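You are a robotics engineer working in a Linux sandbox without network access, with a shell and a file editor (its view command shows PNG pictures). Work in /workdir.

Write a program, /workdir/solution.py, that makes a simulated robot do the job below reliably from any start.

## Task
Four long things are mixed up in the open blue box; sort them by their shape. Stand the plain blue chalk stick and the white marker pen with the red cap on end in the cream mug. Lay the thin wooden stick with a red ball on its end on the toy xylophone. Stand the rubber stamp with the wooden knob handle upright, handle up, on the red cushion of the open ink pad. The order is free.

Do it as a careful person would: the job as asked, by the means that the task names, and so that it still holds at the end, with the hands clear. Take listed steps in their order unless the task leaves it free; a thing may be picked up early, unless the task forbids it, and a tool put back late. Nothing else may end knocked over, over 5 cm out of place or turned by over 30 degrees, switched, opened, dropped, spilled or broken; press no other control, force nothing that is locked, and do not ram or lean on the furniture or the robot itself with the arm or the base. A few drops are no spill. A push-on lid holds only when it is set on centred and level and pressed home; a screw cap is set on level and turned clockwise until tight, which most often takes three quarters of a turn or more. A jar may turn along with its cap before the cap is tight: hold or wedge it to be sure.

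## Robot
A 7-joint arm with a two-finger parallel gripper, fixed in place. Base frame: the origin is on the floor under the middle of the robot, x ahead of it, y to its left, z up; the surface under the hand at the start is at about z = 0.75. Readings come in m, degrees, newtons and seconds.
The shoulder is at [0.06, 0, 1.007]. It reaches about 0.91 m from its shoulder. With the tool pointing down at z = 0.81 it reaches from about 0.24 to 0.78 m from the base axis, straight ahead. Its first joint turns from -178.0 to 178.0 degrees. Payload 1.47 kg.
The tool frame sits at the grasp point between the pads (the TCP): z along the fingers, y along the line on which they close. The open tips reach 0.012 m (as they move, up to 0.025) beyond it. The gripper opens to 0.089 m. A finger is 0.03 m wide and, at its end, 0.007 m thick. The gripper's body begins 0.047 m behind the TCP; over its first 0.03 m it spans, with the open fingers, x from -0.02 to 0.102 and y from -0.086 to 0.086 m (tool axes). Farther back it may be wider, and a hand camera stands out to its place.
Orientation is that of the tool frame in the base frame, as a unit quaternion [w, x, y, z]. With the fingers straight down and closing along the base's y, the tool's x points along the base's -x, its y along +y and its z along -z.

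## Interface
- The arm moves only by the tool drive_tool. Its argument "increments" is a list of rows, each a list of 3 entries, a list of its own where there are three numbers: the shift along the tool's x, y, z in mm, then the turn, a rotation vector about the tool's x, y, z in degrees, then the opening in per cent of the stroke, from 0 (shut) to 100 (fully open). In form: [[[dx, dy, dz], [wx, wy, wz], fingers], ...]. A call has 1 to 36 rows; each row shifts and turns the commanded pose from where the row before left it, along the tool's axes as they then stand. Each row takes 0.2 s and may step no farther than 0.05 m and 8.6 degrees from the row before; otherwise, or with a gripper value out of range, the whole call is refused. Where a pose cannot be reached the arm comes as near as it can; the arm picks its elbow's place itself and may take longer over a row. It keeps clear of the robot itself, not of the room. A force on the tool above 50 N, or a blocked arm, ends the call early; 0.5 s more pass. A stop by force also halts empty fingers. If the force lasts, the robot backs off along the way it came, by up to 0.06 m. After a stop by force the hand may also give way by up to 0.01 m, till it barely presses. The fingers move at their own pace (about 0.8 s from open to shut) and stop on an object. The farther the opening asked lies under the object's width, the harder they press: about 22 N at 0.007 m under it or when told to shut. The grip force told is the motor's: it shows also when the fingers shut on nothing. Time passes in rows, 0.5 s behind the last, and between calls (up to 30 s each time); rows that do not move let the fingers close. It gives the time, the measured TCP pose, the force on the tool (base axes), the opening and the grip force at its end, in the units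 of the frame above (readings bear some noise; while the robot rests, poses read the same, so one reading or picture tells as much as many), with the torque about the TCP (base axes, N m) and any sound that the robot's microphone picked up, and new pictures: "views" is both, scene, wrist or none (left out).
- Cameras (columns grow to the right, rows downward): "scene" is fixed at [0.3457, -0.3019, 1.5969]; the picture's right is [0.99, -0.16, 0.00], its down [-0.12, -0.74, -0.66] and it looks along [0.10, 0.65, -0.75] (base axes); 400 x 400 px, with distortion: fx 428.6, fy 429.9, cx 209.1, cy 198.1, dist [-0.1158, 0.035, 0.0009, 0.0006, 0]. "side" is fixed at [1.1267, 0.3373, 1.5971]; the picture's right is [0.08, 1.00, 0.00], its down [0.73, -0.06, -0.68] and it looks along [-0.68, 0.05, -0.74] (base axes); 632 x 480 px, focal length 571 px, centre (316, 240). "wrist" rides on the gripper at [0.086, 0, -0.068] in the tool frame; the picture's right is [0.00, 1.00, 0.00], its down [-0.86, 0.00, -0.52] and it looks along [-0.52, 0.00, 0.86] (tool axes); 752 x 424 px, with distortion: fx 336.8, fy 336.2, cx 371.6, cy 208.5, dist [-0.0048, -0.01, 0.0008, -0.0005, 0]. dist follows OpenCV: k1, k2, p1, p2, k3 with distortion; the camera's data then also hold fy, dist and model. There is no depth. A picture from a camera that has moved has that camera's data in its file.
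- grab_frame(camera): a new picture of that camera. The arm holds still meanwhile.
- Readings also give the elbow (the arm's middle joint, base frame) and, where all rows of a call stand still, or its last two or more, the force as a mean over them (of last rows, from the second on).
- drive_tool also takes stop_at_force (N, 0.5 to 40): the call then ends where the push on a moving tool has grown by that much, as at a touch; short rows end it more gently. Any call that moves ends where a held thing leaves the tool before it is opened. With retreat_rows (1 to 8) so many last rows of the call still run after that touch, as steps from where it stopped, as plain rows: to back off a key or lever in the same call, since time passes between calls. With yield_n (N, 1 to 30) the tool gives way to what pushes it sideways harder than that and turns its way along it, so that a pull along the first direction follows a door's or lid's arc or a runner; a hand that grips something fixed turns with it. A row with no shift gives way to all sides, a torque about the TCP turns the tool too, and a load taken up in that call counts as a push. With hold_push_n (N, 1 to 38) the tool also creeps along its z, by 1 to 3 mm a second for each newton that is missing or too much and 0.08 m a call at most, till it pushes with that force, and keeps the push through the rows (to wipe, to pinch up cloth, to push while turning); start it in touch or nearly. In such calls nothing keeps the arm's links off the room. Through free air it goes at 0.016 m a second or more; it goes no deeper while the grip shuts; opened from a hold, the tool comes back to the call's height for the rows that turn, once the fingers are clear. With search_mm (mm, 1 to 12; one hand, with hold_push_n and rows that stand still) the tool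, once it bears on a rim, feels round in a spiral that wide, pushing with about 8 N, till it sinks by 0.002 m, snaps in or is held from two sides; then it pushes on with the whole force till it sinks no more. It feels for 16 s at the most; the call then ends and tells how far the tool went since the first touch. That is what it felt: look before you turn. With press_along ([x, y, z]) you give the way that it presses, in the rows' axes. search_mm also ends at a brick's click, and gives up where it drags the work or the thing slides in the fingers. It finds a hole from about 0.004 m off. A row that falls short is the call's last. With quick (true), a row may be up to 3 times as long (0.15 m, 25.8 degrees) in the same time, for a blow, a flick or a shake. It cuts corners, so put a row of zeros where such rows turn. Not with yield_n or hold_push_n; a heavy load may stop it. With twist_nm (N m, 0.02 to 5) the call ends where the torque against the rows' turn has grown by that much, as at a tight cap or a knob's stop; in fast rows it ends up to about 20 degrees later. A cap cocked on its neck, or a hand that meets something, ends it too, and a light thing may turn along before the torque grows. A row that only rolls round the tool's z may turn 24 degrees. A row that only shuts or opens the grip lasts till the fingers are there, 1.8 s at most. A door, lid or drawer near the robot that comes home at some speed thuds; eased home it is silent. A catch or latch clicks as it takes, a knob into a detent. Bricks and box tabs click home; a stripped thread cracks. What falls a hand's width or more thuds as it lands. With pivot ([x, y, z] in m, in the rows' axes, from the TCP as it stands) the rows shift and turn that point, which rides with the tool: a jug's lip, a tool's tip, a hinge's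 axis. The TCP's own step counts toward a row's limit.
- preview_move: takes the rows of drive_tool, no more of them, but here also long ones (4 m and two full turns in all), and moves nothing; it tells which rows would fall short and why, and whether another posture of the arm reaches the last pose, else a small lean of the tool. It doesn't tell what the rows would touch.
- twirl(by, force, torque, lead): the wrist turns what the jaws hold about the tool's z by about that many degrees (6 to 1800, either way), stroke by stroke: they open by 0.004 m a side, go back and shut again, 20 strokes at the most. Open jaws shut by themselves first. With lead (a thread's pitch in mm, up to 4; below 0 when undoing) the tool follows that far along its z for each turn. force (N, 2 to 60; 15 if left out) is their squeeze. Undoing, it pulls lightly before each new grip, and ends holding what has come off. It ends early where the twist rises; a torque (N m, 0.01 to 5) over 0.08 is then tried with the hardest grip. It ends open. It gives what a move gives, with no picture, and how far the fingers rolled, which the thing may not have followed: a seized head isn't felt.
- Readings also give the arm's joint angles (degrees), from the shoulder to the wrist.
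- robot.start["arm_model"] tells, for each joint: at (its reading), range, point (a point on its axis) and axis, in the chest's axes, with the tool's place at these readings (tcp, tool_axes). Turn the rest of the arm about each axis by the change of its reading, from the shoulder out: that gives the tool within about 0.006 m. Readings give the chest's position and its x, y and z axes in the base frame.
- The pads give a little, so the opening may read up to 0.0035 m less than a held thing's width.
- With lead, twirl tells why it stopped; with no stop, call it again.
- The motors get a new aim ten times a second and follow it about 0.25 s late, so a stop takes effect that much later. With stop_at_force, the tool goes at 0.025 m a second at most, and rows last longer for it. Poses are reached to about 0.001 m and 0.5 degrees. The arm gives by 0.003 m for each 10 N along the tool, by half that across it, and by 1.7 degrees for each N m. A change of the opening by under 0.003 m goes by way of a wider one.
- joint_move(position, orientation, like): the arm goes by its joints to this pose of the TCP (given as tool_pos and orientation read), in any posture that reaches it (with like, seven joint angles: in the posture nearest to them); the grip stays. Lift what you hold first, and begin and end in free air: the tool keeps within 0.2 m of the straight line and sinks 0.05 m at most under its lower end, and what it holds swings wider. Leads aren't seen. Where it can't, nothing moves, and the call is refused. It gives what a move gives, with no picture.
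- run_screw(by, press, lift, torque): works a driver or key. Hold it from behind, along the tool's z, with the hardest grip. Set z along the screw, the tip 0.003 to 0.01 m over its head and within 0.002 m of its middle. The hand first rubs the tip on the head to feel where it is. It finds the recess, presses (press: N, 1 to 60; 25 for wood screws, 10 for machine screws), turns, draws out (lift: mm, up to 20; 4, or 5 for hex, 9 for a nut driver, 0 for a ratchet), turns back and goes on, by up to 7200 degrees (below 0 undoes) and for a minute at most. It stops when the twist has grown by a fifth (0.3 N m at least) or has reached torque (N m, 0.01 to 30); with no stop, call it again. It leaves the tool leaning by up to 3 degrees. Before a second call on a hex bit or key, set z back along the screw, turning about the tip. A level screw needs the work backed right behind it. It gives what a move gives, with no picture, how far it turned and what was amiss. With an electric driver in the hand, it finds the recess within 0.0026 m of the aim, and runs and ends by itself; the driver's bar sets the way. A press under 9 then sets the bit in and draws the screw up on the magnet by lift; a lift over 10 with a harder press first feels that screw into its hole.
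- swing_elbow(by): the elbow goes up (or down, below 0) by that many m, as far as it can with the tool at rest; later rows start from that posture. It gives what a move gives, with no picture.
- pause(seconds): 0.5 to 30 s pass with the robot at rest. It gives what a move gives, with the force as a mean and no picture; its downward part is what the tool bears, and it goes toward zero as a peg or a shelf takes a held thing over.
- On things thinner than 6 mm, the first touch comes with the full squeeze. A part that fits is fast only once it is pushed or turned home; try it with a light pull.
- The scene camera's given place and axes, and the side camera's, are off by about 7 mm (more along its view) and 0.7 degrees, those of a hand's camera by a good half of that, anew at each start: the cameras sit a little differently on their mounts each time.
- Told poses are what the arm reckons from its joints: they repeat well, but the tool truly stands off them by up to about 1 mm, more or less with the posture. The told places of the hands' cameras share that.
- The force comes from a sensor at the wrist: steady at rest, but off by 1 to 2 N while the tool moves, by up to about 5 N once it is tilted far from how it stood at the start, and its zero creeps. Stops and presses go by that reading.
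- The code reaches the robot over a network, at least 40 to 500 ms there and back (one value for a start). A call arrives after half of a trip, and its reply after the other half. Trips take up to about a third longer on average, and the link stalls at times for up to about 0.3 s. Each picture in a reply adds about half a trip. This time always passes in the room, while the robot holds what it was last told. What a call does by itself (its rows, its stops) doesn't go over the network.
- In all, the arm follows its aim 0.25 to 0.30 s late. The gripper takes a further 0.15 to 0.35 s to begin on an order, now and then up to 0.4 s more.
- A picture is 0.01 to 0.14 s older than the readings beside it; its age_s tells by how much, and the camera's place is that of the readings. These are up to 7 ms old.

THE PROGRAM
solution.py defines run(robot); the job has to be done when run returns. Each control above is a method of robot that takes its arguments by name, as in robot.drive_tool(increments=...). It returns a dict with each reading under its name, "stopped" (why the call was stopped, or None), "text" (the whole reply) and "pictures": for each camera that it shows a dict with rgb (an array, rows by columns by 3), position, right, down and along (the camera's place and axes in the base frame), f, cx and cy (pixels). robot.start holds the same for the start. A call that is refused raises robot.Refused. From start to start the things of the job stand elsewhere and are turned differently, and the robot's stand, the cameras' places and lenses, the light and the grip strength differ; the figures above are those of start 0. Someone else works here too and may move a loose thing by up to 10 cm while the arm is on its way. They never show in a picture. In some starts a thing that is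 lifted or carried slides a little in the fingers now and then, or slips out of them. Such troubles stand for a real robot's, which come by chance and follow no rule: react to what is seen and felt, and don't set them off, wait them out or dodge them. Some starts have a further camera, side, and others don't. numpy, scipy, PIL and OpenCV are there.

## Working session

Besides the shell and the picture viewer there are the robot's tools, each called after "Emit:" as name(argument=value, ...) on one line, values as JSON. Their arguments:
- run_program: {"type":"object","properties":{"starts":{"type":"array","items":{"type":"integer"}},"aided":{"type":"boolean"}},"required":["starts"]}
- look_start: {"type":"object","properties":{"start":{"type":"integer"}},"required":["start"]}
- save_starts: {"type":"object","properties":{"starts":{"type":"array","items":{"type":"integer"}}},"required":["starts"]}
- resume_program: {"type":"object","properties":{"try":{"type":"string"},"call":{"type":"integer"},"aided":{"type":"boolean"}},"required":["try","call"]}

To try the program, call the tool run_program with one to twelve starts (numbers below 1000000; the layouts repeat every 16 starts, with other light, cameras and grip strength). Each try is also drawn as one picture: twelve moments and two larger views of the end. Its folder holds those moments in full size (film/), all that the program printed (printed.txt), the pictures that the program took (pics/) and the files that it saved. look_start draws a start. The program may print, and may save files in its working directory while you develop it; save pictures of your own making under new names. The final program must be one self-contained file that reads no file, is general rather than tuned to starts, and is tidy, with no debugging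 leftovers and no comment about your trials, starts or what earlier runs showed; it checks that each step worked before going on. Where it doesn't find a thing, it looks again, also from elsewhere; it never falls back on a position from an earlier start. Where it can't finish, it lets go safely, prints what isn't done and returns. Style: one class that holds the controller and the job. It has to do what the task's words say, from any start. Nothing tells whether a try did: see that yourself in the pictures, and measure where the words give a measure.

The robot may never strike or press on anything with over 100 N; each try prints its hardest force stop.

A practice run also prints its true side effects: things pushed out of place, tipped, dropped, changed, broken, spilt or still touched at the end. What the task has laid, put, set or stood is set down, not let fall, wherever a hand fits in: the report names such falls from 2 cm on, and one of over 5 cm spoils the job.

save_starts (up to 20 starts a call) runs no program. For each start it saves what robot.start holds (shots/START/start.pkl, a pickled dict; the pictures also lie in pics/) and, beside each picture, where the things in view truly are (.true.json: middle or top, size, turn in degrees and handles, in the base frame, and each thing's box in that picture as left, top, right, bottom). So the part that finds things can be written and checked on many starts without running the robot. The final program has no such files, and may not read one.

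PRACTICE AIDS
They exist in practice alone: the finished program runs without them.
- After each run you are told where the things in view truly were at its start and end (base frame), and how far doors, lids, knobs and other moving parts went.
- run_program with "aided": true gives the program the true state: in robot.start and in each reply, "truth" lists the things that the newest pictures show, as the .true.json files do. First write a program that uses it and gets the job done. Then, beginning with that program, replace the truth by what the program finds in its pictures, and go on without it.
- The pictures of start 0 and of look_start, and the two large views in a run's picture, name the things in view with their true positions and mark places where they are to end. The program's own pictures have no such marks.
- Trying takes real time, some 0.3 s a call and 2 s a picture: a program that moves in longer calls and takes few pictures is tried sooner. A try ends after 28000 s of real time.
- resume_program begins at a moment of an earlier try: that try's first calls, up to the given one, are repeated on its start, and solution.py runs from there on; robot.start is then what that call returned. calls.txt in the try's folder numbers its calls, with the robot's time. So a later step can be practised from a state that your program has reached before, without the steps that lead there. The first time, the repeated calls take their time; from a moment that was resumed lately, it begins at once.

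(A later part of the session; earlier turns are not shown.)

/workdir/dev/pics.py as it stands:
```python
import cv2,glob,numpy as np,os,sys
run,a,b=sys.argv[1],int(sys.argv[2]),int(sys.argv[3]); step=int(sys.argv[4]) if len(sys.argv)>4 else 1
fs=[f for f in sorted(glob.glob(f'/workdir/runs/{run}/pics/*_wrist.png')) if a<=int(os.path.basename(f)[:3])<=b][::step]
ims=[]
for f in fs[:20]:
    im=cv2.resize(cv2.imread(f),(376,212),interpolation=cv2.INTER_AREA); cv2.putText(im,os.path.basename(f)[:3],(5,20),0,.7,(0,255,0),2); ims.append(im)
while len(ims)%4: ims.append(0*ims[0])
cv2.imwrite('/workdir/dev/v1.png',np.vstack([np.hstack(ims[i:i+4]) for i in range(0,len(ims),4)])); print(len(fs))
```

```bash
cd /workdir; python3 dev/pics.py 035_start7010 0 50; cat src/0_doc.py src/a_geo.py src/b_things.py
```

```text
20
"""Sorts four long things out of a blue box: chalk and marker into the mug, the mallet onto
the xylophone, the stamp onto the ink pad.

Each thing has a simple shape model, which is fitted to the pictures of the hand's camera.
A planner picks a hold that serves both to take a thing and to set it down; where there is
none, the thing is laid down and taken anew, or first drawn out into the open. Every step is
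checked by sight or touch, and the job ends once a whole round finds all four in their places.
"""
from contextlib import contextmanager, suppress
from functools import lru_cache
from itertools import product
from types import SimpleNamespace

import cv2
import numpy as np
from scipy.spatial import ConvexHull
from scipy.spatial.transform import Rotation

# ---------------------------------------------------------------- geometry
# Lengths are in metres, angles in degrees, poses are 4 x 4 matrices.

UP = np.array([0.0, 0.0, 1.0])


def shift(x=0.0, y=0.0, z=0.0):
    pose = np.tile(np.eye(4), np.broadcast(x, y, z).shape + (1, 1))
    pose[..., 0, 3], pose[..., 1, 3], pose[..., 2, 3] = x, y, z
    return pose


def turn(axis, angle):
    angle = np.radians(angle)
    i, j = {"x": (1, 2), "y": (2, 0), "z": (0, 1)}[axis]
    pose = np.tile(np.eye(4), np.shape(angle) + (1, 1))
    pose[..., i, i] = pose[..., j, j] = np.cos(angle)
    pose[..., j, i], pose[..., i, j] = np.sin(angle), -np.sin(angle)
    return pose


def twist(step):
    """The pose of a shift step[:3] with a rotation vector step[3:] (radians)."""
    pose = shift(*step[:3])
    pose[:3, :3] = Rotation.from_rotvec(step[3:]).as_matrix()
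    return pose


def invert(pose):
    return np.linalg.inv(pose)


def carry(pose, points):
    """Points (n x 3) given in the frame of one or many poses, in the outer frame."""
    return points @ np.swapaxes(pose[..., :3, :3], -1, -2) + pose[..., None, :3, 3]


def turning(start, end):
    """The rotation vector (radians, in the first pose's axes) from one pose to another."""
    return Rotation.from_matrix(np.swapaxes(start[..., :3, :3], -1, -2) @ end[..., :3, :3]).as_rotvec()


def apart(start, end):
    """The distance and the angle between poses."""
    return (np.linalg.norm(end[..., :3, 3] - start[..., :3, 3], axis=-1),
            np.degrees(np.linalg.norm(turning(start, end), axis=-1)))


def heading(vector):
    return np.degrees(np.arctan2(vector[..., 1], vector[..., 0]))


def wrap(angle):
    return (angle + 180.0) % 360.0 - 180.0


def cuboid(x, y, z):
    """The corners of a block, given its range along each axis."""
    return np.array([[a, b, c] for a in x for b in y for c in z], float)


def lathe(*rings, sides=24):
    """Points of a round body about z, given as (height, radius) rings."""
    angle = np.linspace(0, 2 * np.pi, sides, endpoint=False)
    return np.concatenate([np.c_[r * np.cos(angle), r * np.sin(angle), np.full(sides, z)]
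                           for z, r in rings])


def ball(z, radius, height=None):
    angle = np.linspace(0, np.pi, 11)
    return lathe(*zip(z + (height or radius) * np.cos(angle), radius * np.sin(angle)), sides=20)


def rounded(x, y, corner, *heights):
    """Points of an upright prism of half sides x and y with rounded edges."""
    ring = lathe((0, corner), sides=16) @ turn("z", 11.25)[:3, :3]
    ring[:, :2] += np.sign(ring[:, :2]) * [x - corner, y - corner]
    return np.concatenate([ring + z * UP for z in heights])


def pebble(half, radius):
    """Points of a block standing on z = 0, with all its edges rounded."""
    points = ball(0, radius)
    return points + np.sign(points.round(9)) * (np.array(half) - radius) + half[2] * UP


def over(polygon, points, margin=0.0):
    """Whether points lie over a convex body, as seen from above."""
    sides = ConvexHull(polygon[:, :2]).equations
    return (points[..., :2] @ sides[:, :2].T + sides[:, 2] < margin).all(-1)


def cut(points, heights):
    """The corners of that part of a convex body where a height, given at each of its points, is positive."""
    kept = heights > 0
    share = heights[kept, None] / (heights[kept, None] - heights[~kept])
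    crossings = points[kept, None] + share[..., None] * (points[~kept] - points[kept, None])
    return np.r_[points[kept], crossings.reshape(-1, 3)]


def skin(bodies, spacing):
    """Points all over the faces of convex bodies, their edges and corners above all."""
    kept = []
    for body in bodies:
        points = []
        for triangle in body[ConvexHull(body).simplices]:
            steps = int(2 * np.ptp(triangle, axis=0).max() / spacing) + 1
            i, j = np.tril_indices(steps + 1)
            points.append(np.c_[steps - i, i - j, j] @ triangle / steps)
        points = np.concatenate(points)
        points = points[np.argsort(-np.abs((points - body.mean(0)) / np.ptp(body, axis=0)).sum(1))]
        kept.append(points[np.unique(np.round(points / spacing), axis=0, return_index=True)[1]])
    return np.concatenate(kept)


# ------------------------------------------------------------------ things

TABLE = 0.75
BAR_COLOURS = ("orange", "amber", "yellow", "lime", "green", "cyan", "azure", "violet")

# Each colour: hue (middle, tolerance), saturation range, brightness range (the table is 1).
COLOURS = {
    "navy": ((220, 22), (0.42, 2), (0.08, 2)),
    "chalk": ((202, 21), (0.1, 0.5), (0.6, 2)),
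    "shaded chalk": ((204, 22), (0.1, 0.62), (0.12, 2)),
    "red": ((0, 16), (0.42, 2), (0.12, 2)),
    "white": (None, (-1, 0.24), (0.4, 2)),
    "bare": (None, (-1, 0.13), (0.4, 2)),
    "beech": ((35, 18), (0.15, 0.45), (0.25, 2)),
    "oak": ((29, 14), (0.25, 0.72), (0.1, 2)),
    "cream": ((43, 16), (0.06, 0.6), (0.1, 2)),
    "hollow": ((42, 14), (0.13, 0.6), (0.06, 0.85)),
    "black": (None, (-1, 0.55), (-1, 0.4)),
    "orange": ((26, 8), (0.3, 2), (0.65, 2)),
    "amber": ((35, 8), (0.3, 2), (0.65, 2)),
    "yellow": ((51, 10), (0.3, 2), (0.65, 2)),
    "lime": ((76, 16), (0.13, 2), (0.65, 2)),
    "green": ((150, 25), (0.15, 2), (0.65, 2)),
    "cyan": ((198, 10), (0.18, 0.55), (0.65, 2)),
    "azure": ((213, 10), (0.2, 0.6), (0.65, 2)),
    "violet": ((230, 10), (0.15, 0.5), (0.65, 2)),
}


def part(colour, points, solid=True, normal=None):
    """A convex piece of one colour. Solid ones hide each other; one with a normal is a face."""
    blend = np.random.default_rng(0).dirichlet(np.full(len(points), 1.5 / len(points)), 200)
    inside = 0.85 * blend @ points + 0.15 * points.mean(0)
    probes = [inside[0]]
    while len(probes) < 12:
        apart = np.linalg.norm(inside[:, None] - probes, axis=2).min(1)
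        probes.append(inside[apart.argmax()])
    return SimpleNamespace(colour=colour, points=points, solid=solid, normal=normal, probes=np.array(probes),
                           width=np.median(np.ptp(points, axis=0)))


def faces(colour, points):
    """The six faces of a block with rounded edges."""
    return [part(colour, points[points @ normal > (points @ normal).max() - 0.0018], normal=normal)
            for normal in np.r_[np.eye(3), -np.eye(3)]]


def lit(parts, pose, shade):
    """The parts in the light: no faces that don't look up, and nothing wholly below the level shade."""
    return [piece for piece in parts if (piece.normal is None or pose[2, :3] @ piece.normal > 0.6)
            and (piece.points @ pose[2, :3]).max() + pose[2, 3] > shade]


def resting(points, pose):
    """A pose raised or lowered till the lowest of its points is at z = 0."""
    return shift(z=-carry(pose, points)[:, 2].min()) @ pose


def thing(name, parts, bodies=None, rests=(np.eye(4),), leans=(), turns=360, rolls=False):
    """A rigid thing: the parts that are seen, the easiest to spot first, the bodies that take up
    room, and the ways in which it may rest or lean. It looks the same after turns degrees."""
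    bodies = bodies or [piece.points for piece in parts]
    points = np.concatenate(bodies)
    return SimpleNamespace(name=name, parts=parts, bodies=bodies, points=points, turns=turns, rolls=rolls,
                           length=points[:, 2].max(), middle=(points.min(0) + points.max(0)) / 2,
                           rests=[resting(points, rest) for rest in rests],
                           leans=[resting(points, lean) for lean in leans])


def plate(x, y, *heights):
    return cuboid(x, (-y, y), heights)


# The four long things have their z along their length and their foot at z = 0.
CHALK_BODY = pebble((0.0098, 0.0152, 0.048), 0.004)
CHALK = thing("chalk", faces("chalk", CHALK_BODY) + [part("shaded chalk", CHALK_BODY, solid=False)], [CHALK_BODY],
              rests=(np.eye(4), turn("y", 90), turn("y", 90) @ turn("z", 90)), turns=180,
              leans=[turn(axis, angle) for axis in "xy" for angle in (25, -25, 50, -50, 72, -72)])
MARKER = thing("marker", [part("red", lathe((0.0875, 0.009), (0.131, 0.009), (0.135, 0.007))),
                          part("white", lathe((0.0075, 0.0085), (0.086, 0.0085))),
                          part("red", lathe((0, 0.008), (0.0075, 0.0083)))],
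               rests=turn("y", (90, 0, 180)), rolls=True,
               leans=turn("y", (14, 28, 45, 60, 75, 105, 120, 135, 152, 166)))
MALLET = thing("mallet", [part("red", ball(0.1605, 0.0105)),
                          part("beech", lathe((0, 0.004), (0.151, 0.004), sides=12))],
               rests=turn("y", (87.7,)), rolls=True, leans=turn("y", (25, 45, 60, 75, 105, 120, 135, 155)))
STAMP_PARTS = [part("oak", ball(0.062, 0.016)),
               part("oak", rounded(0.03, 0.0148, 0.003, 0.006, 0.02)),
               part("oak", lathe((0.021, 0.007), (0.05, 0.008), sides=12))]
STAMP = thing("stamp", STAMP_PARTS,
              [rounded(0.029, 0.014, 0.002, 0, 0.006)] + [piece.points for piece in STAMP_PARTS],
              rests=(np.eye(4), turn("y", 90) @ turn("z", 90), turn("y", 108)),
              leans=[turn(axis, angle) for axis in "xy" for angle in (20, 45, 70, 120)])

# The four holders stand on the table. Each has two bodies: its outside, and the surface it offers.
BOX_OUTSIDE = plate((-0.1365, 0.1365), 0.0865, 0, 0.097)
BOX = thing("blue box", [part("navy", BOX_OUTSIDE)],
            [BOX_OUTSIDE, plate((-0.1335, 0.1335), 0.0835, 0.004)], turns=180)
MUG_OUTSIDE = lathe((0, 0.034), (0.01, 0.0395), (0.095, 0.0395), sides=36)
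MUG = thing("mug", [part("hollow", lathe((0.095, 0.036), sides=36), solid=False), part("cream", MUG_OUTSIDE)],
            [MUG_OUTSIDE, lathe((0.007, 0.036), sides=36)], turns=1)
PAD = thing("ink pad", [part("red", plate((-0.05, 0.05), 0.031, 0.014), solid=False)]
            + [part("black", cuboid((-0.055, 0.055), (side * 0.0315, side * 0.036), (0.015,)), solid=False)
               for side in (1, -1)],
            [plate((-0.055, 0.055), 0.036, 0, 0.016), plate((-0.048, 0.048), 0.029, 0.014)], turns=180)
XYLOPHONE = thing("xylophone", [
    part(BAR_COLOURS[i], plate(0.02155 * i + np.array([-0.0906, -0.0734]), 0.039 - 0.0007 * i, 0.04), solid=False)
    for i in (4, 0, 1, 2, 3, 5, 6, 7)], [plate((-0.097, 0.097), 0.04, 0, 0.04), plate((-0.091, 0.078), 0.036, 0.04)])

HOLDERS = (BOX, MUG, PAD, XYLOPHONE)
LONG_THINGS = (CHALK, STAMP, MALLET, MARKER)
HOMES = {"chalk": MUG, "stamp": PAD, "mallet": XYLOPHONE, "marker": MUG}


def surface_height(holder):
    """How high a holder's surface lies above the table."""
    return holder.bodies[1][0, 2]
```

View /workdir/dev/v1.png

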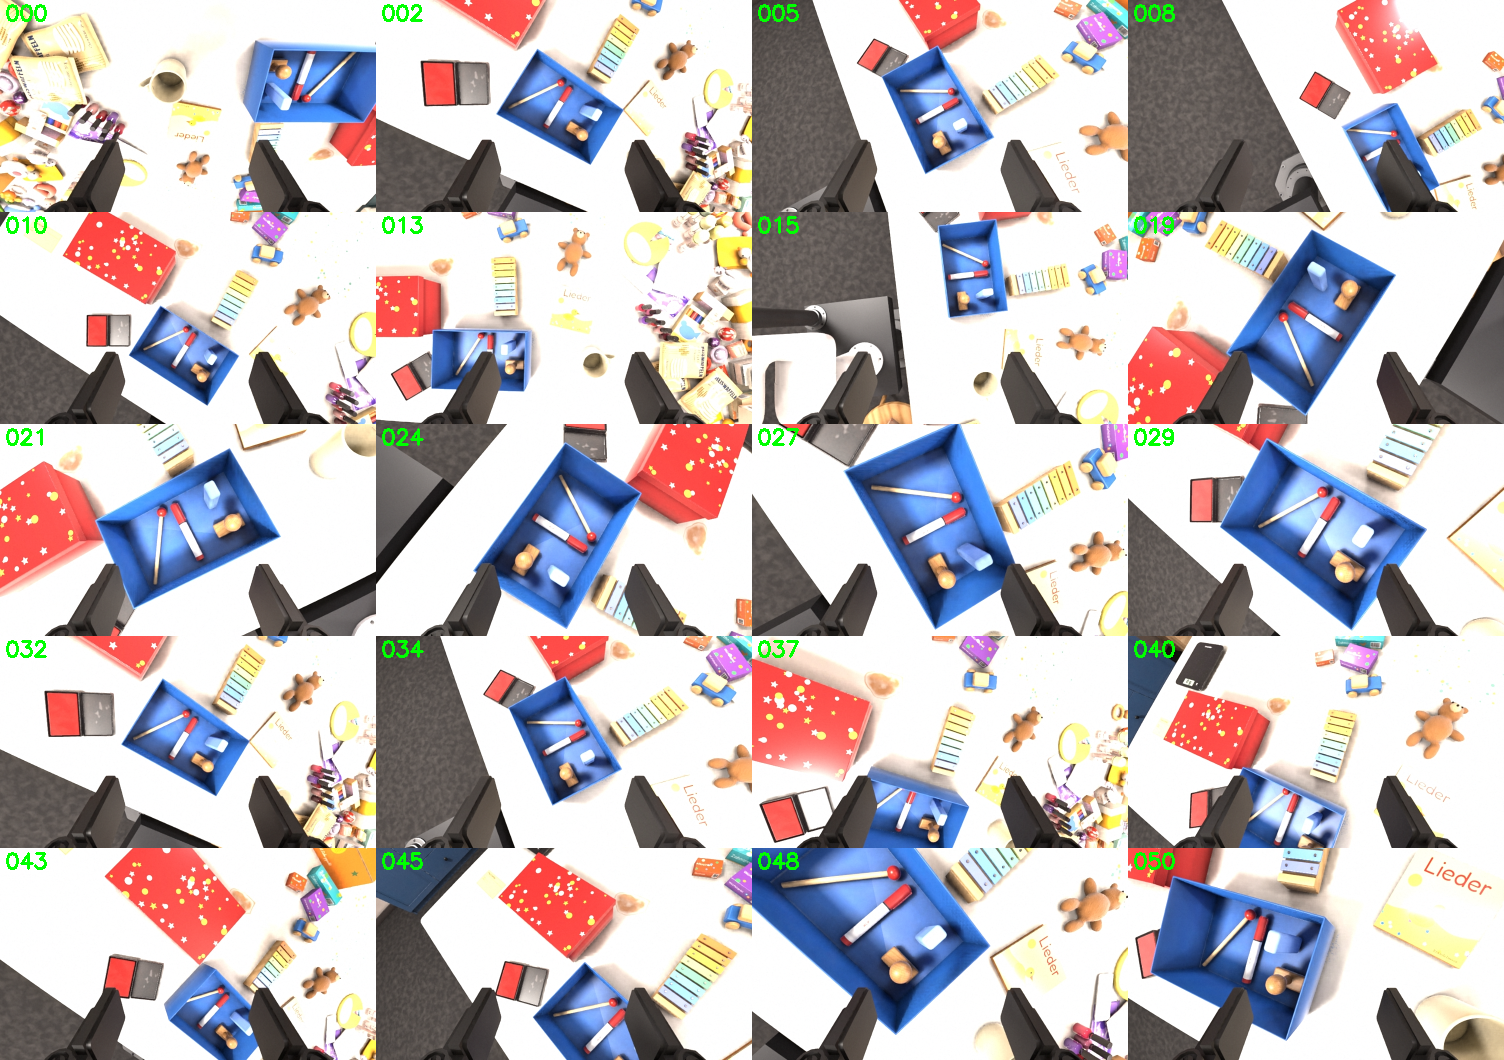

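```bash
cd /workdir; cat src/c_vision.py
```

```text
# ------------------------------------------------------------------ vision

# How freely a fitted pose may shift along x, y, z and turn about them.
ON_A_LEVEL = (0.01, 0.01, 0, 0, 0, 10)
WITHOUT_TURNING = (0.01, 0.01, 0, 0, 0, 0.2)
NOT_AT_ALL = (0, 0, 0, 0, 0, 0)
ANY_WAY = (0.01, 0.01, 0.005, 8, 8, 10)
FAST_IN_THE_FINGERS = (0.0002, 0.001, 0.0002, 0.5, 0.1, 0.5)
LOOSE_IN_THE_FINGERS = (0.001, 0.001, 0.001, 0.5, 2, 0.5)
MAP_CELLS = np.arange(-1.1, 1.1, 0.01)


def table_white(rgb, previous=None):
    """The colour of the bare table in a picture, which stands for white."""
    pixels = rgb[::4, ::4].reshape(-1, 3).astype(np.float32) + 1
    white = np.float32([215, 205, 190]) if previous is None else previous
    for spread in (0.2, 0.08, 0.05) if previous is None else (0.07,):
        level = pixels / white
        plain = (level.min(1) > (1 - spread) * level.max(1)) & (level.max(1) > 0.7)
        sound = plain & (pixels.max(1) < 250)
        if previous is None and sound.mean() > 0.01:
            bright = pixels[sound, 1] >= np.median(pixels[sound, 1])
            white = np.median(pixels[sound][bright], axis=0)
        if plain.mean() > 0.05:
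            white = white * np.percentile(pixels[plain, 1], 60) / white[1]
    return white.astype(np.float32)


def told_pose(picture):
    """The camera's pose as the robot tells it."""
    pose = shift(*picture["position"])
    pose[:3, :3] = Rotation.from_matrix(np.c_[picture["right"], picture["down"], picture["along"]]).as_matrix()
    return pose


def make_view(picture, white, pose):
    """A picture made white-balanced and free of distortion, with its camera."""
    focal = np.array([picture["f"], picture.get("fy", picture["f"])])
    centre = np.array([picture["cx"], picture["cy"]])
    matrix = np.array([[focal[0], 0, centre[0]], [0, focal[1], centre[1]], [0, 0, 1]])
    height, width = picture["rgb"].shape[:2]
    maps = cv2.initUndistortRectifyMap(matrix, np.array(picture.get("dist", np.zeros(5)), float),
                                       None, matrix, (width, height), cv2.CV_32FC1)
    image = np.minimum(picture["rgb"].astype(np.float32) / white, 255 / white.max())
    image = cv2.remap(image, *maps, cv2.INTER_LINEAR, borderMode=cv2.BORDER_REPLICATE)
    image = cv2.GaussianBlur(image, (0, 0), 0.6)
    clear = np.zeros((height, width), np.float32)
    clear[3:-3, 3:-3] = 1
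    return SimpleNamespace(image=image, hsv=cv2.cvtColor(image, cv2.COLOR_RGB2HSV), pose=pose,
                           focal=focal, centre=centre, clear=clear, shade=0.0, colours={}, blobs={})


def colour_map(view, colour):
    """How well each pixel matches a named colour, from 0 to 1."""
    if colour not in view.colours:
        hue, *limits = COLOURS[colour]
        match = np.ones(view.clear.shape, np.float32)
        if hue:
            match *= np.clip((hue[1] - np.abs(wrap(view.hsv[..., 0] - hue[0]))) / 8 + 0.5, 0, 1)
        for channel, (low, high), soft in zip((1, 2), limits, (0.06, 0.1)):
            level = view.hsv[..., channel]
            match *= np.clip(np.minimum(level - low, high - level) / soft + 0.5, 0, 1)
        view.colours[colour] = match
    return view.colours[colour]


def project(view, points):
    local = (points - view.pose[:3, 3]) @ view.pose[:3, :3]
    return local[..., :2] / np.maximum(local[..., 2:], 1e-3) * view.focal + view.centre


def on_level(view, pixels, height):
    """Where the lines of sight through pixels meet a level plane."""
    rays = np.c_[(pixels - view.centre) / view.focal, np.ones(len(pixels))] @ view.pose[:3, :3].T
    eye = view.pose[:3, 3]
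    return eye + rays * ((height - eye[2]) / np.minimum(rays[:, 2:], -1e-3))


def sample(image, pixels):
    """The image between its pixels; zero outside it."""
    flat = np.clip(pixels.reshape(-1, 2), -10, 1e4).astype(np.float32)
    grid = np.resize(flat, (len(flat) // 1024 + 1, 1024, 2))
    values = cv2.remap(image, grid, None, cv2.INTER_LINEAR)
    return values.reshape(-1, *image.shape[2:])[:len(flat)].reshape(pixels.shape[:-1] + image.shape[2:])


def silhouette(view, bodies, margin):
    """The pixels of convex bodies (arrays of points), widened by a margin."""
    mask = np.zeros(view.clear.shape, np.float32)
    for points in bodies:
        ahead = cut(points, (points - view.pose[:3, 3]) @ view.pose[:3, 2] - 0.015)
        if len(ahead):
            hull = cv2.convexHull(project(view, ahead).astype(np.int32))
            cv2.fillConvexPoly(mask, hull, 1)
            cv2.polylines(mask, [hull], True, 1, 2 * margin + 1)
    return mask


def masked(view, hidden=(), within=None, shade=0.0):
    """The same view without what some bodies hide, only within others if given, and dark below a level."""
    clear = view.clear * (1 - silhouette(view, hidden, 2))
    if within is not None:
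        clear *= silhouette(view, within, 2)
    return SimpleNamespace(**{**vars(view), "clear": clear, "shade": shade, "blobs": {}})


def outline(view, parts, pose):
    """For each part the visible points of its outline, with their outward normals."""
    parts = [piece for piece in lit(parts, pose, view.shade) if piece.normal is None or
             (carry(invert(pose), view.pose[None, :3, 3])[0] - piece.points[0]) @ piece.normal > 0.01]
    rings = []
    for piece in parts:
        points = carry(pose, piece.points)
        pixels = np.clip(project(view, points), -4000, 4000)
        order = cv2.convexHull(pixels.astype(np.float32), returnPoints=False)[:, 0]
        sides = np.roll(pixels[order], -1, 0) - pixels[order]
        lengths = np.linalg.norm(sides, axis=1) + 1e-9
        normals = np.c_[sides[:, 1], -sides[:, 0]] / lengths[:, None]
        rings.append((points[order], pixels[order], lengths, normals,
                      np.linalg.norm(points.mean(0) - view.pose[:3, 3])))
    for piece, (corners, _, lengths, normals, depth) in zip(parts, rings):
        ends = np.cumsum(lengths)
        along = np.arange(1, ends[-1], max(2.0, ends[-1] / 240))
        side = np.searchsorted(ends, along)
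        left = ((ends[side] - along) / lengths[side])[:, None]
        points = corners[side] * left + np.roll(corners, -1, 0)[side] * (1 - left)
        pixels = project(view, points)
        shown = sample(view.clear, pixels) > 0.99
        for other, (_, ring, _, outward, other_depth) in zip(parts, rings):
            if other is not piece and other.solid and piece.solid and (
                    other.colour == piece.colour or other_depth < depth):
                outside = (pixels @ outward.T - (ring * outward).sum(1)).max(1)
                shown &= outside > (1.5 if other.colour == piece.colour else -1.0)
        yield piece, points[shown], normals[side][shown]


def find_edges(view, parts, pose, reach):
    """Looks across the outline, reach pixels either way, for the true edges.

    Gives the outline's points, each one's distance to its edge in pixels, how that
    shrinks as the point moves in space, and how clear the edge is."""
    offsets = np.arange(-reach - 2, reach + 2.1, 0.5)
    found = [(np.zeros((0, 3)), np.zeros(0), np.zeros((0, 3)), np.zeros(0))]
    for piece, points, normals in outline(view, parts, pose):
        if not len(points):
            continue
        pixels = project(view, points)
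        lines = pixels[:, None] + offsets[:, None] * normals[:, None]
        colours, match = sample(view.image, lines), sample(colour_map(view, piece.colour), lines)
        contrast = np.linalg.norm(colours[:, 6:-2] - colours[:, 2:-6], axis=2)
        plain = np.clip(contrast / (np.linalg.norm(colours[:, 4:-4], axis=2) + 0.1) / 0.06, 0, 1)
        clarity = plain * match[:, :-8] * (1 - 0.7 * match[:, 8:]) * sample(view.clear, lines[:, 4:-4])
        near = offsets[4:-4]
        best = np.argmax(contrast * clarity * (1 - 0.5 * (near / reach) ** 2), axis=1)
        peak = contrast * (np.abs(near - near[best, None]) <= 1.5)
        peak = np.clip(peak - 0.7 * peak.max(1, keepdims=True), 0, None) + 1e-9
        depth = (points - view.pose[:3, 3]) @ view.pose[:3, 2]
        slope = np.c_[normals * view.focal, -(normals * (pixels - view.centre)).sum(1)]
        found.append((points, (peak * near).sum(1) / peak.sum(1),
                      slope / depth[:, None] @ view.pose[:3, :3].T,
                      clarity[np.arange(len(best)), best]))
    return [np.concatenate(column) for column in zip(*found)]


def solve_robustly(slopes, gaps, weights, spread, moved, scale):
    """One least-squares step that ignores stray edges and heeds the expected spread."""
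    step = np.zeros(len(spread))
    for _ in range(4):
        trust = weights / (1 + ((gaps - slopes @ step) / scale) ** 2) ** 2 * 0.1
        step = np.linalg.solve((slopes.T * trust) @ slopes + np.diag(spread ** -2.0),
                               (slopes.T * trust) @ gaps - moved * spread ** -2.0)
    return step


def fit(views, parts, pose, spread, frame=None):
    """Moves a pose till the parts' outlines lie on the edges in all views.

    spread tells how freely it may shift along and turn about the axes of frame."""
    if frame is None:
        frame = shift(*carry(pose, np.concatenate([p.points.mean(0)[None] for p in parts])).mean(0))
    spread = np.r_[spread[:3], np.radians(spread[3:])] + 1e-7
    moved = np.zeros(6)
    size = parts[0].width * views[0].focal[0] / apart(views[0].pose, frame)[0]   # in pixels
    for reach in np.geomspace(np.clip(0.35 * size, 10, 80 if parts is BOX.parts else 28), 2, 6).round():
        edges = [find_edges(view, parts, pose, reach) for view in views]
        points, gaps, slopes, weights = (np.concatenate(column) for column in zip(*edges))
        points, slopes = carry(invert(frame), points), slopes @ frame[:3, :3]
        step = solve_robustly(np.c_[slopes, np.cross(points, slopes)], gaps, weights, spread,
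                              moved, 0.6 * reach)
        pose = frame @ twist(step) @ invert(frame) @ pose
        moved += step
    return pose


def fit_camera(views, parts, pose):
    """Finds how the camera truly sits on its mount from views of a known body.

    Corrects the views; gives that correction and the body's pose."""
    spread = np.r_[0.05, 0.05, 0.3, [0.004] * 3, [np.radians(0.4)] * 3, 0.5]
    moved, correction = np.zeros(10), np.eye(4)  # the last unknown: how far blur shifts an edge
    for reach in (14, 10, 7, 5, 3, 3):
        rows = []
        for view in views:
            points, gaps, slopes, weights = find_edges(view, parts, pose, reach)
            local, local_slopes = carry(invert(view.pose), points), slopes @ view.pose[:3, :3]
            rows.append((np.c_[slopes[:, :2], np.cross(points - pose[:3, 3], slopes)[:, 2],
                               -local_slopes, -np.cross(local, local_slopes), np.ones(len(gaps))],
                         gaps - moved[9], weights))
        step = solve_robustly(*(np.concatenate(column) for column in zip(*rows)), spread, moved,
                              0.6 * reach)
        place = shift(*pose[:3, 3])
        pose = place @ twist([*step[:2], 0, 0, 0, step[2]]) @ invert(place) @ pose
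        correction = correction @ twist(step[3:9])
        for view in views:
            view.pose = view.pose @ twist(step[3:9])
        moved += step
    return correction, pose


def sharpness(view, pixels, normals):
    """How plainly an edge runs through each pixel, square to its normal (0 to 1)."""
    steps = 1.5 * np.stack([normals, normals[:, ::-1] * [1, -1]])
    one, other = sample(view.image, pixels + steps), sample(view.image, pixels - steps)
    across, along = np.linalg.norm(one - other, axis=2) / (np.linalg.norm(one + other, axis=2) + 0.2)
    return np.clip((across - along - 0.005) / 0.035, 0, 1)


def likeness(views, parts, pose):
    """How well the views bear out parts at a pose (0 to 1), and how much of them they show."""
    tally = {id(piece): np.zeros(4) for piece in parts}
    shown = []
    for view in views:
        counts = np.zeros(2)
        for piece, points, normals in outline(view, parts, pose):
            match, pixels = colour_map(view, piece.colour), project(view, points)
            probes = project(view, carry(pose, piece.probes))
            clear = sample(view.clear, probes)
            inside = np.maximum(sample(match, pixels - 2 * normals), sample(match, pixels - 4 * normals))
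            edge = sharpness(view, pixels, normals) * inside * (1 - 0.5 * sample(match, pixels + 3 * normals))
            tally[id(piece)] += edge.sum(), len(edge), sample(match, probes) @ clear, clear.sum()
            counts += clear.sum(), len(clear)
        shown.append(counts[0] / max(counts[1], 1))
    edge, edges, fill, fills = np.transpose(list(tally.values()))
    scores = np.sqrt(fill / (fills + 1e-9)) * (0.1 + 0.9 * (edge + 2) / (edges + 4)) + 0.01
    weights = (fills >= 2) * np.minimum(1, 0.15 + edges / 8)   # a part behind the others tells little
    score = np.exp(np.average(np.log(scores), weights=weights)) if weights.any() else 0.0
    return score, (max(shown) + np.mean(shown)) / 2


def rough_likeness(views, parts, poses):
    """A quick rating of many poses: the parts' colours are there, and not all around too."""
    total, count = np.zeros((2, len(parts), len(poses)))
    for view in views:
        distance = np.median(np.linalg.norm(carry(poses, parts[0].probes[:1])[:, 0] - view.pose[:3, 3], axis=1))
        for i, piece in enumerate(parts):
            size = round(1.25 ** round(np.log(piece.width * view.focal[0] / distance) / np.log(1.25)))
            key = piece.colour, size
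            if key not in view.blobs:
                match = colour_map(view, piece.colour)
                near, far = (cv2.blur(match, (2 * int(k * size) + 1,) * 2) for k in (0.2, 1.3))
                view.blobs[key] = np.dstack([(near - 0.8 * far) * view.clear, view.clear])
            values = sample(view.blobs[key], project(view, carry(poses, piece.probes))).sum(1)
            total[i] += values[:, 0]
            count[i] += values[:, 1]
    return np.sqrt(np.clip(total / (count + 4), 0, None)).mean(0)


def candidates(views, item, rest, level, allowed, keep):
    """The most promising poses of a thing that rests in one way on one level."""
    parts = lit(item.parts, shift(z=level) @ rest, views[0].shade)
    if not parts:
        return []
    key = parts[0]
    key_point = carry(rest, key.points).mean(0)
    step = key.width / 3
    spots = []
    for view in views:
        rows, columns = np.nonzero((colour_map(view, key.colour) * view.clear)[::2, ::2] > 0.5)
        spots.append(on_level(view, 2.0 * np.c_[columns, rows], level + key_point[2])[:, :2])
    spots = np.concatenate(spots)
    spots = np.unique(np.round(spots[allowed(spots)] / step), axis=0) * step
    if not len(spots):
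        return []

    def place(guess):
        return (shift(guess[:, 0], guess[:, 1], level) @ turn("z", guess[:, 2])
                @ shift(*-key_point[:2]) @ rest)

    if len(spots) > 300:
        spots = spots[np.argsort(-rough_likeness(views, [key], place(np.c_[spots, 0 * spots[:, 0]])))[:300]]
    yaw_step = min(15.0, np.degrees(min(p.width for p in parts) / np.ptp(item.points, axis=0).max()) * 2)
    guess = np.array([[*spot, yaw] for spot in spots for yaw in np.arange(0, item.turns, yaw_step)])
    rating = rough_likeness(views, parts, place(guess))
    best = []
    while len(best) < 2 * keep and rating.max() > 0.1:
        best.append(guess[rating.argmax()])
        off = guess - best[-1]
        turned = np.abs(wrap(off[:, 2] * 360 / item.turns)) * item.turns / 360
        rating[(np.hypot(off[:, 0], off[:, 1]) < 0.8 * key.width) & (turned < 35)] = 0
    if not best:
        return []
    best, random = np.array(best), np.random.default_rng(0)
    for scale in (0.7, 0.4, 0.2):
        jitter = np.r_[np.zeros((1, 3)), random.normal(size=(50, 3))] * [step, step, yaw_step] * scale
        trials = best[:, None] + jitter
        rating = rough_likeness(views, parts, place(trials.reshape(-1, 3))).reshape(len(best), -1)
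        best = trials[np.arange(len(best)), rating.argmax(1)]
    return list(place(best[np.argsort(-rating.max(1))[:keep]]))


def sighting(views, item, pose, spread=ON_A_LEVEL):
    """A pose fitted to the views, with its score: its likeness, less when little of the thing is shown."""
    pose = fit(views, item.parts, pose, spread)
    score, shown = likeness(views, item.parts, pose)
    return pose, score * min(1.0, 0.2 + shown)


def search(views, item, allowed, level, rests, spread=ON_A_LEVEL, keep=3):
    """Sightings of a thing on a level. allowed tells for places (n x 2) whether it may be there."""
    return [sighting(views, item, pose, spread)
            for rest in rests for pose in candidates(views, item, rest, level, allowed, keep)]


def best_of(sightings):
    return max(sightings, key=lambda entry: entry[1], default=(None, 0.0))


def around(point, radius):
    return lambda spots: np.linalg.norm(spots - point[:2], axis=1) < radius


def fit_in_hand(view, item, held):
    """How a thing sits in the tool frame: as before, unless the view plainly shows that it has slid or swung."""
    parts = [piece for piece in item.parts if piece.normal is None]
    pads = view.tool @ shift(z=0.012)

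    def attempt(spread, swing=0, slide=0):
        """A fitted pose, and how much more of its outline lies on edges than not, less for a wide swing."""
        start = pads @ turn("y", swing) @ invert(pads) @ view.tool @ held @ shift(z=slide)
        pose = fit([view], parts, start, spread, pads)
        _, gaps, _, clarity = find_edges(view, parts, pose, 5)
        return pose, (np.minimum(2.5 * clarity, 1) * np.exp(-gaps ** 2 / 2) - 0.3).sum() - 0.4 * abs(swing)

    score = attempt(FAST_IN_THE_FINGERS)[1]
    moved = [attempt(LOOSE_IN_THE_FINGERS, swing, slide)
             for swing in range(-60, 61, 10) for slide in (-0.02, -0.01, 0, 0.01, 0.02)]
    other, other_score = best_of(moved)
    return invert(view.tool) @ other if other_score > max(score, 0) + 20 else held


def clutter_heights(views):
    """A map of how high unknown things may stand: space before bare table is free."""
    x, y = np.meshgrid(MAP_CELLS, MAP_CELLS, indexing="ij")
    heights = np.full(x.shape, TABLE)
    bare = [cv2.blur(colour_map(view, "bare") * view.clear, (5, 5)) for view in views]
    for z in TABLE + np.arange(0.005, 0.1, 0.01):
        points = np.dstack([x, y, np.full(x.shape, z)])
        free = np.any([sample(mask, project(view, points)) > 0.7 for view, mask in zip(views, bare)], axis=0)
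        heights[~free] = z + 0.005
    return heights
```

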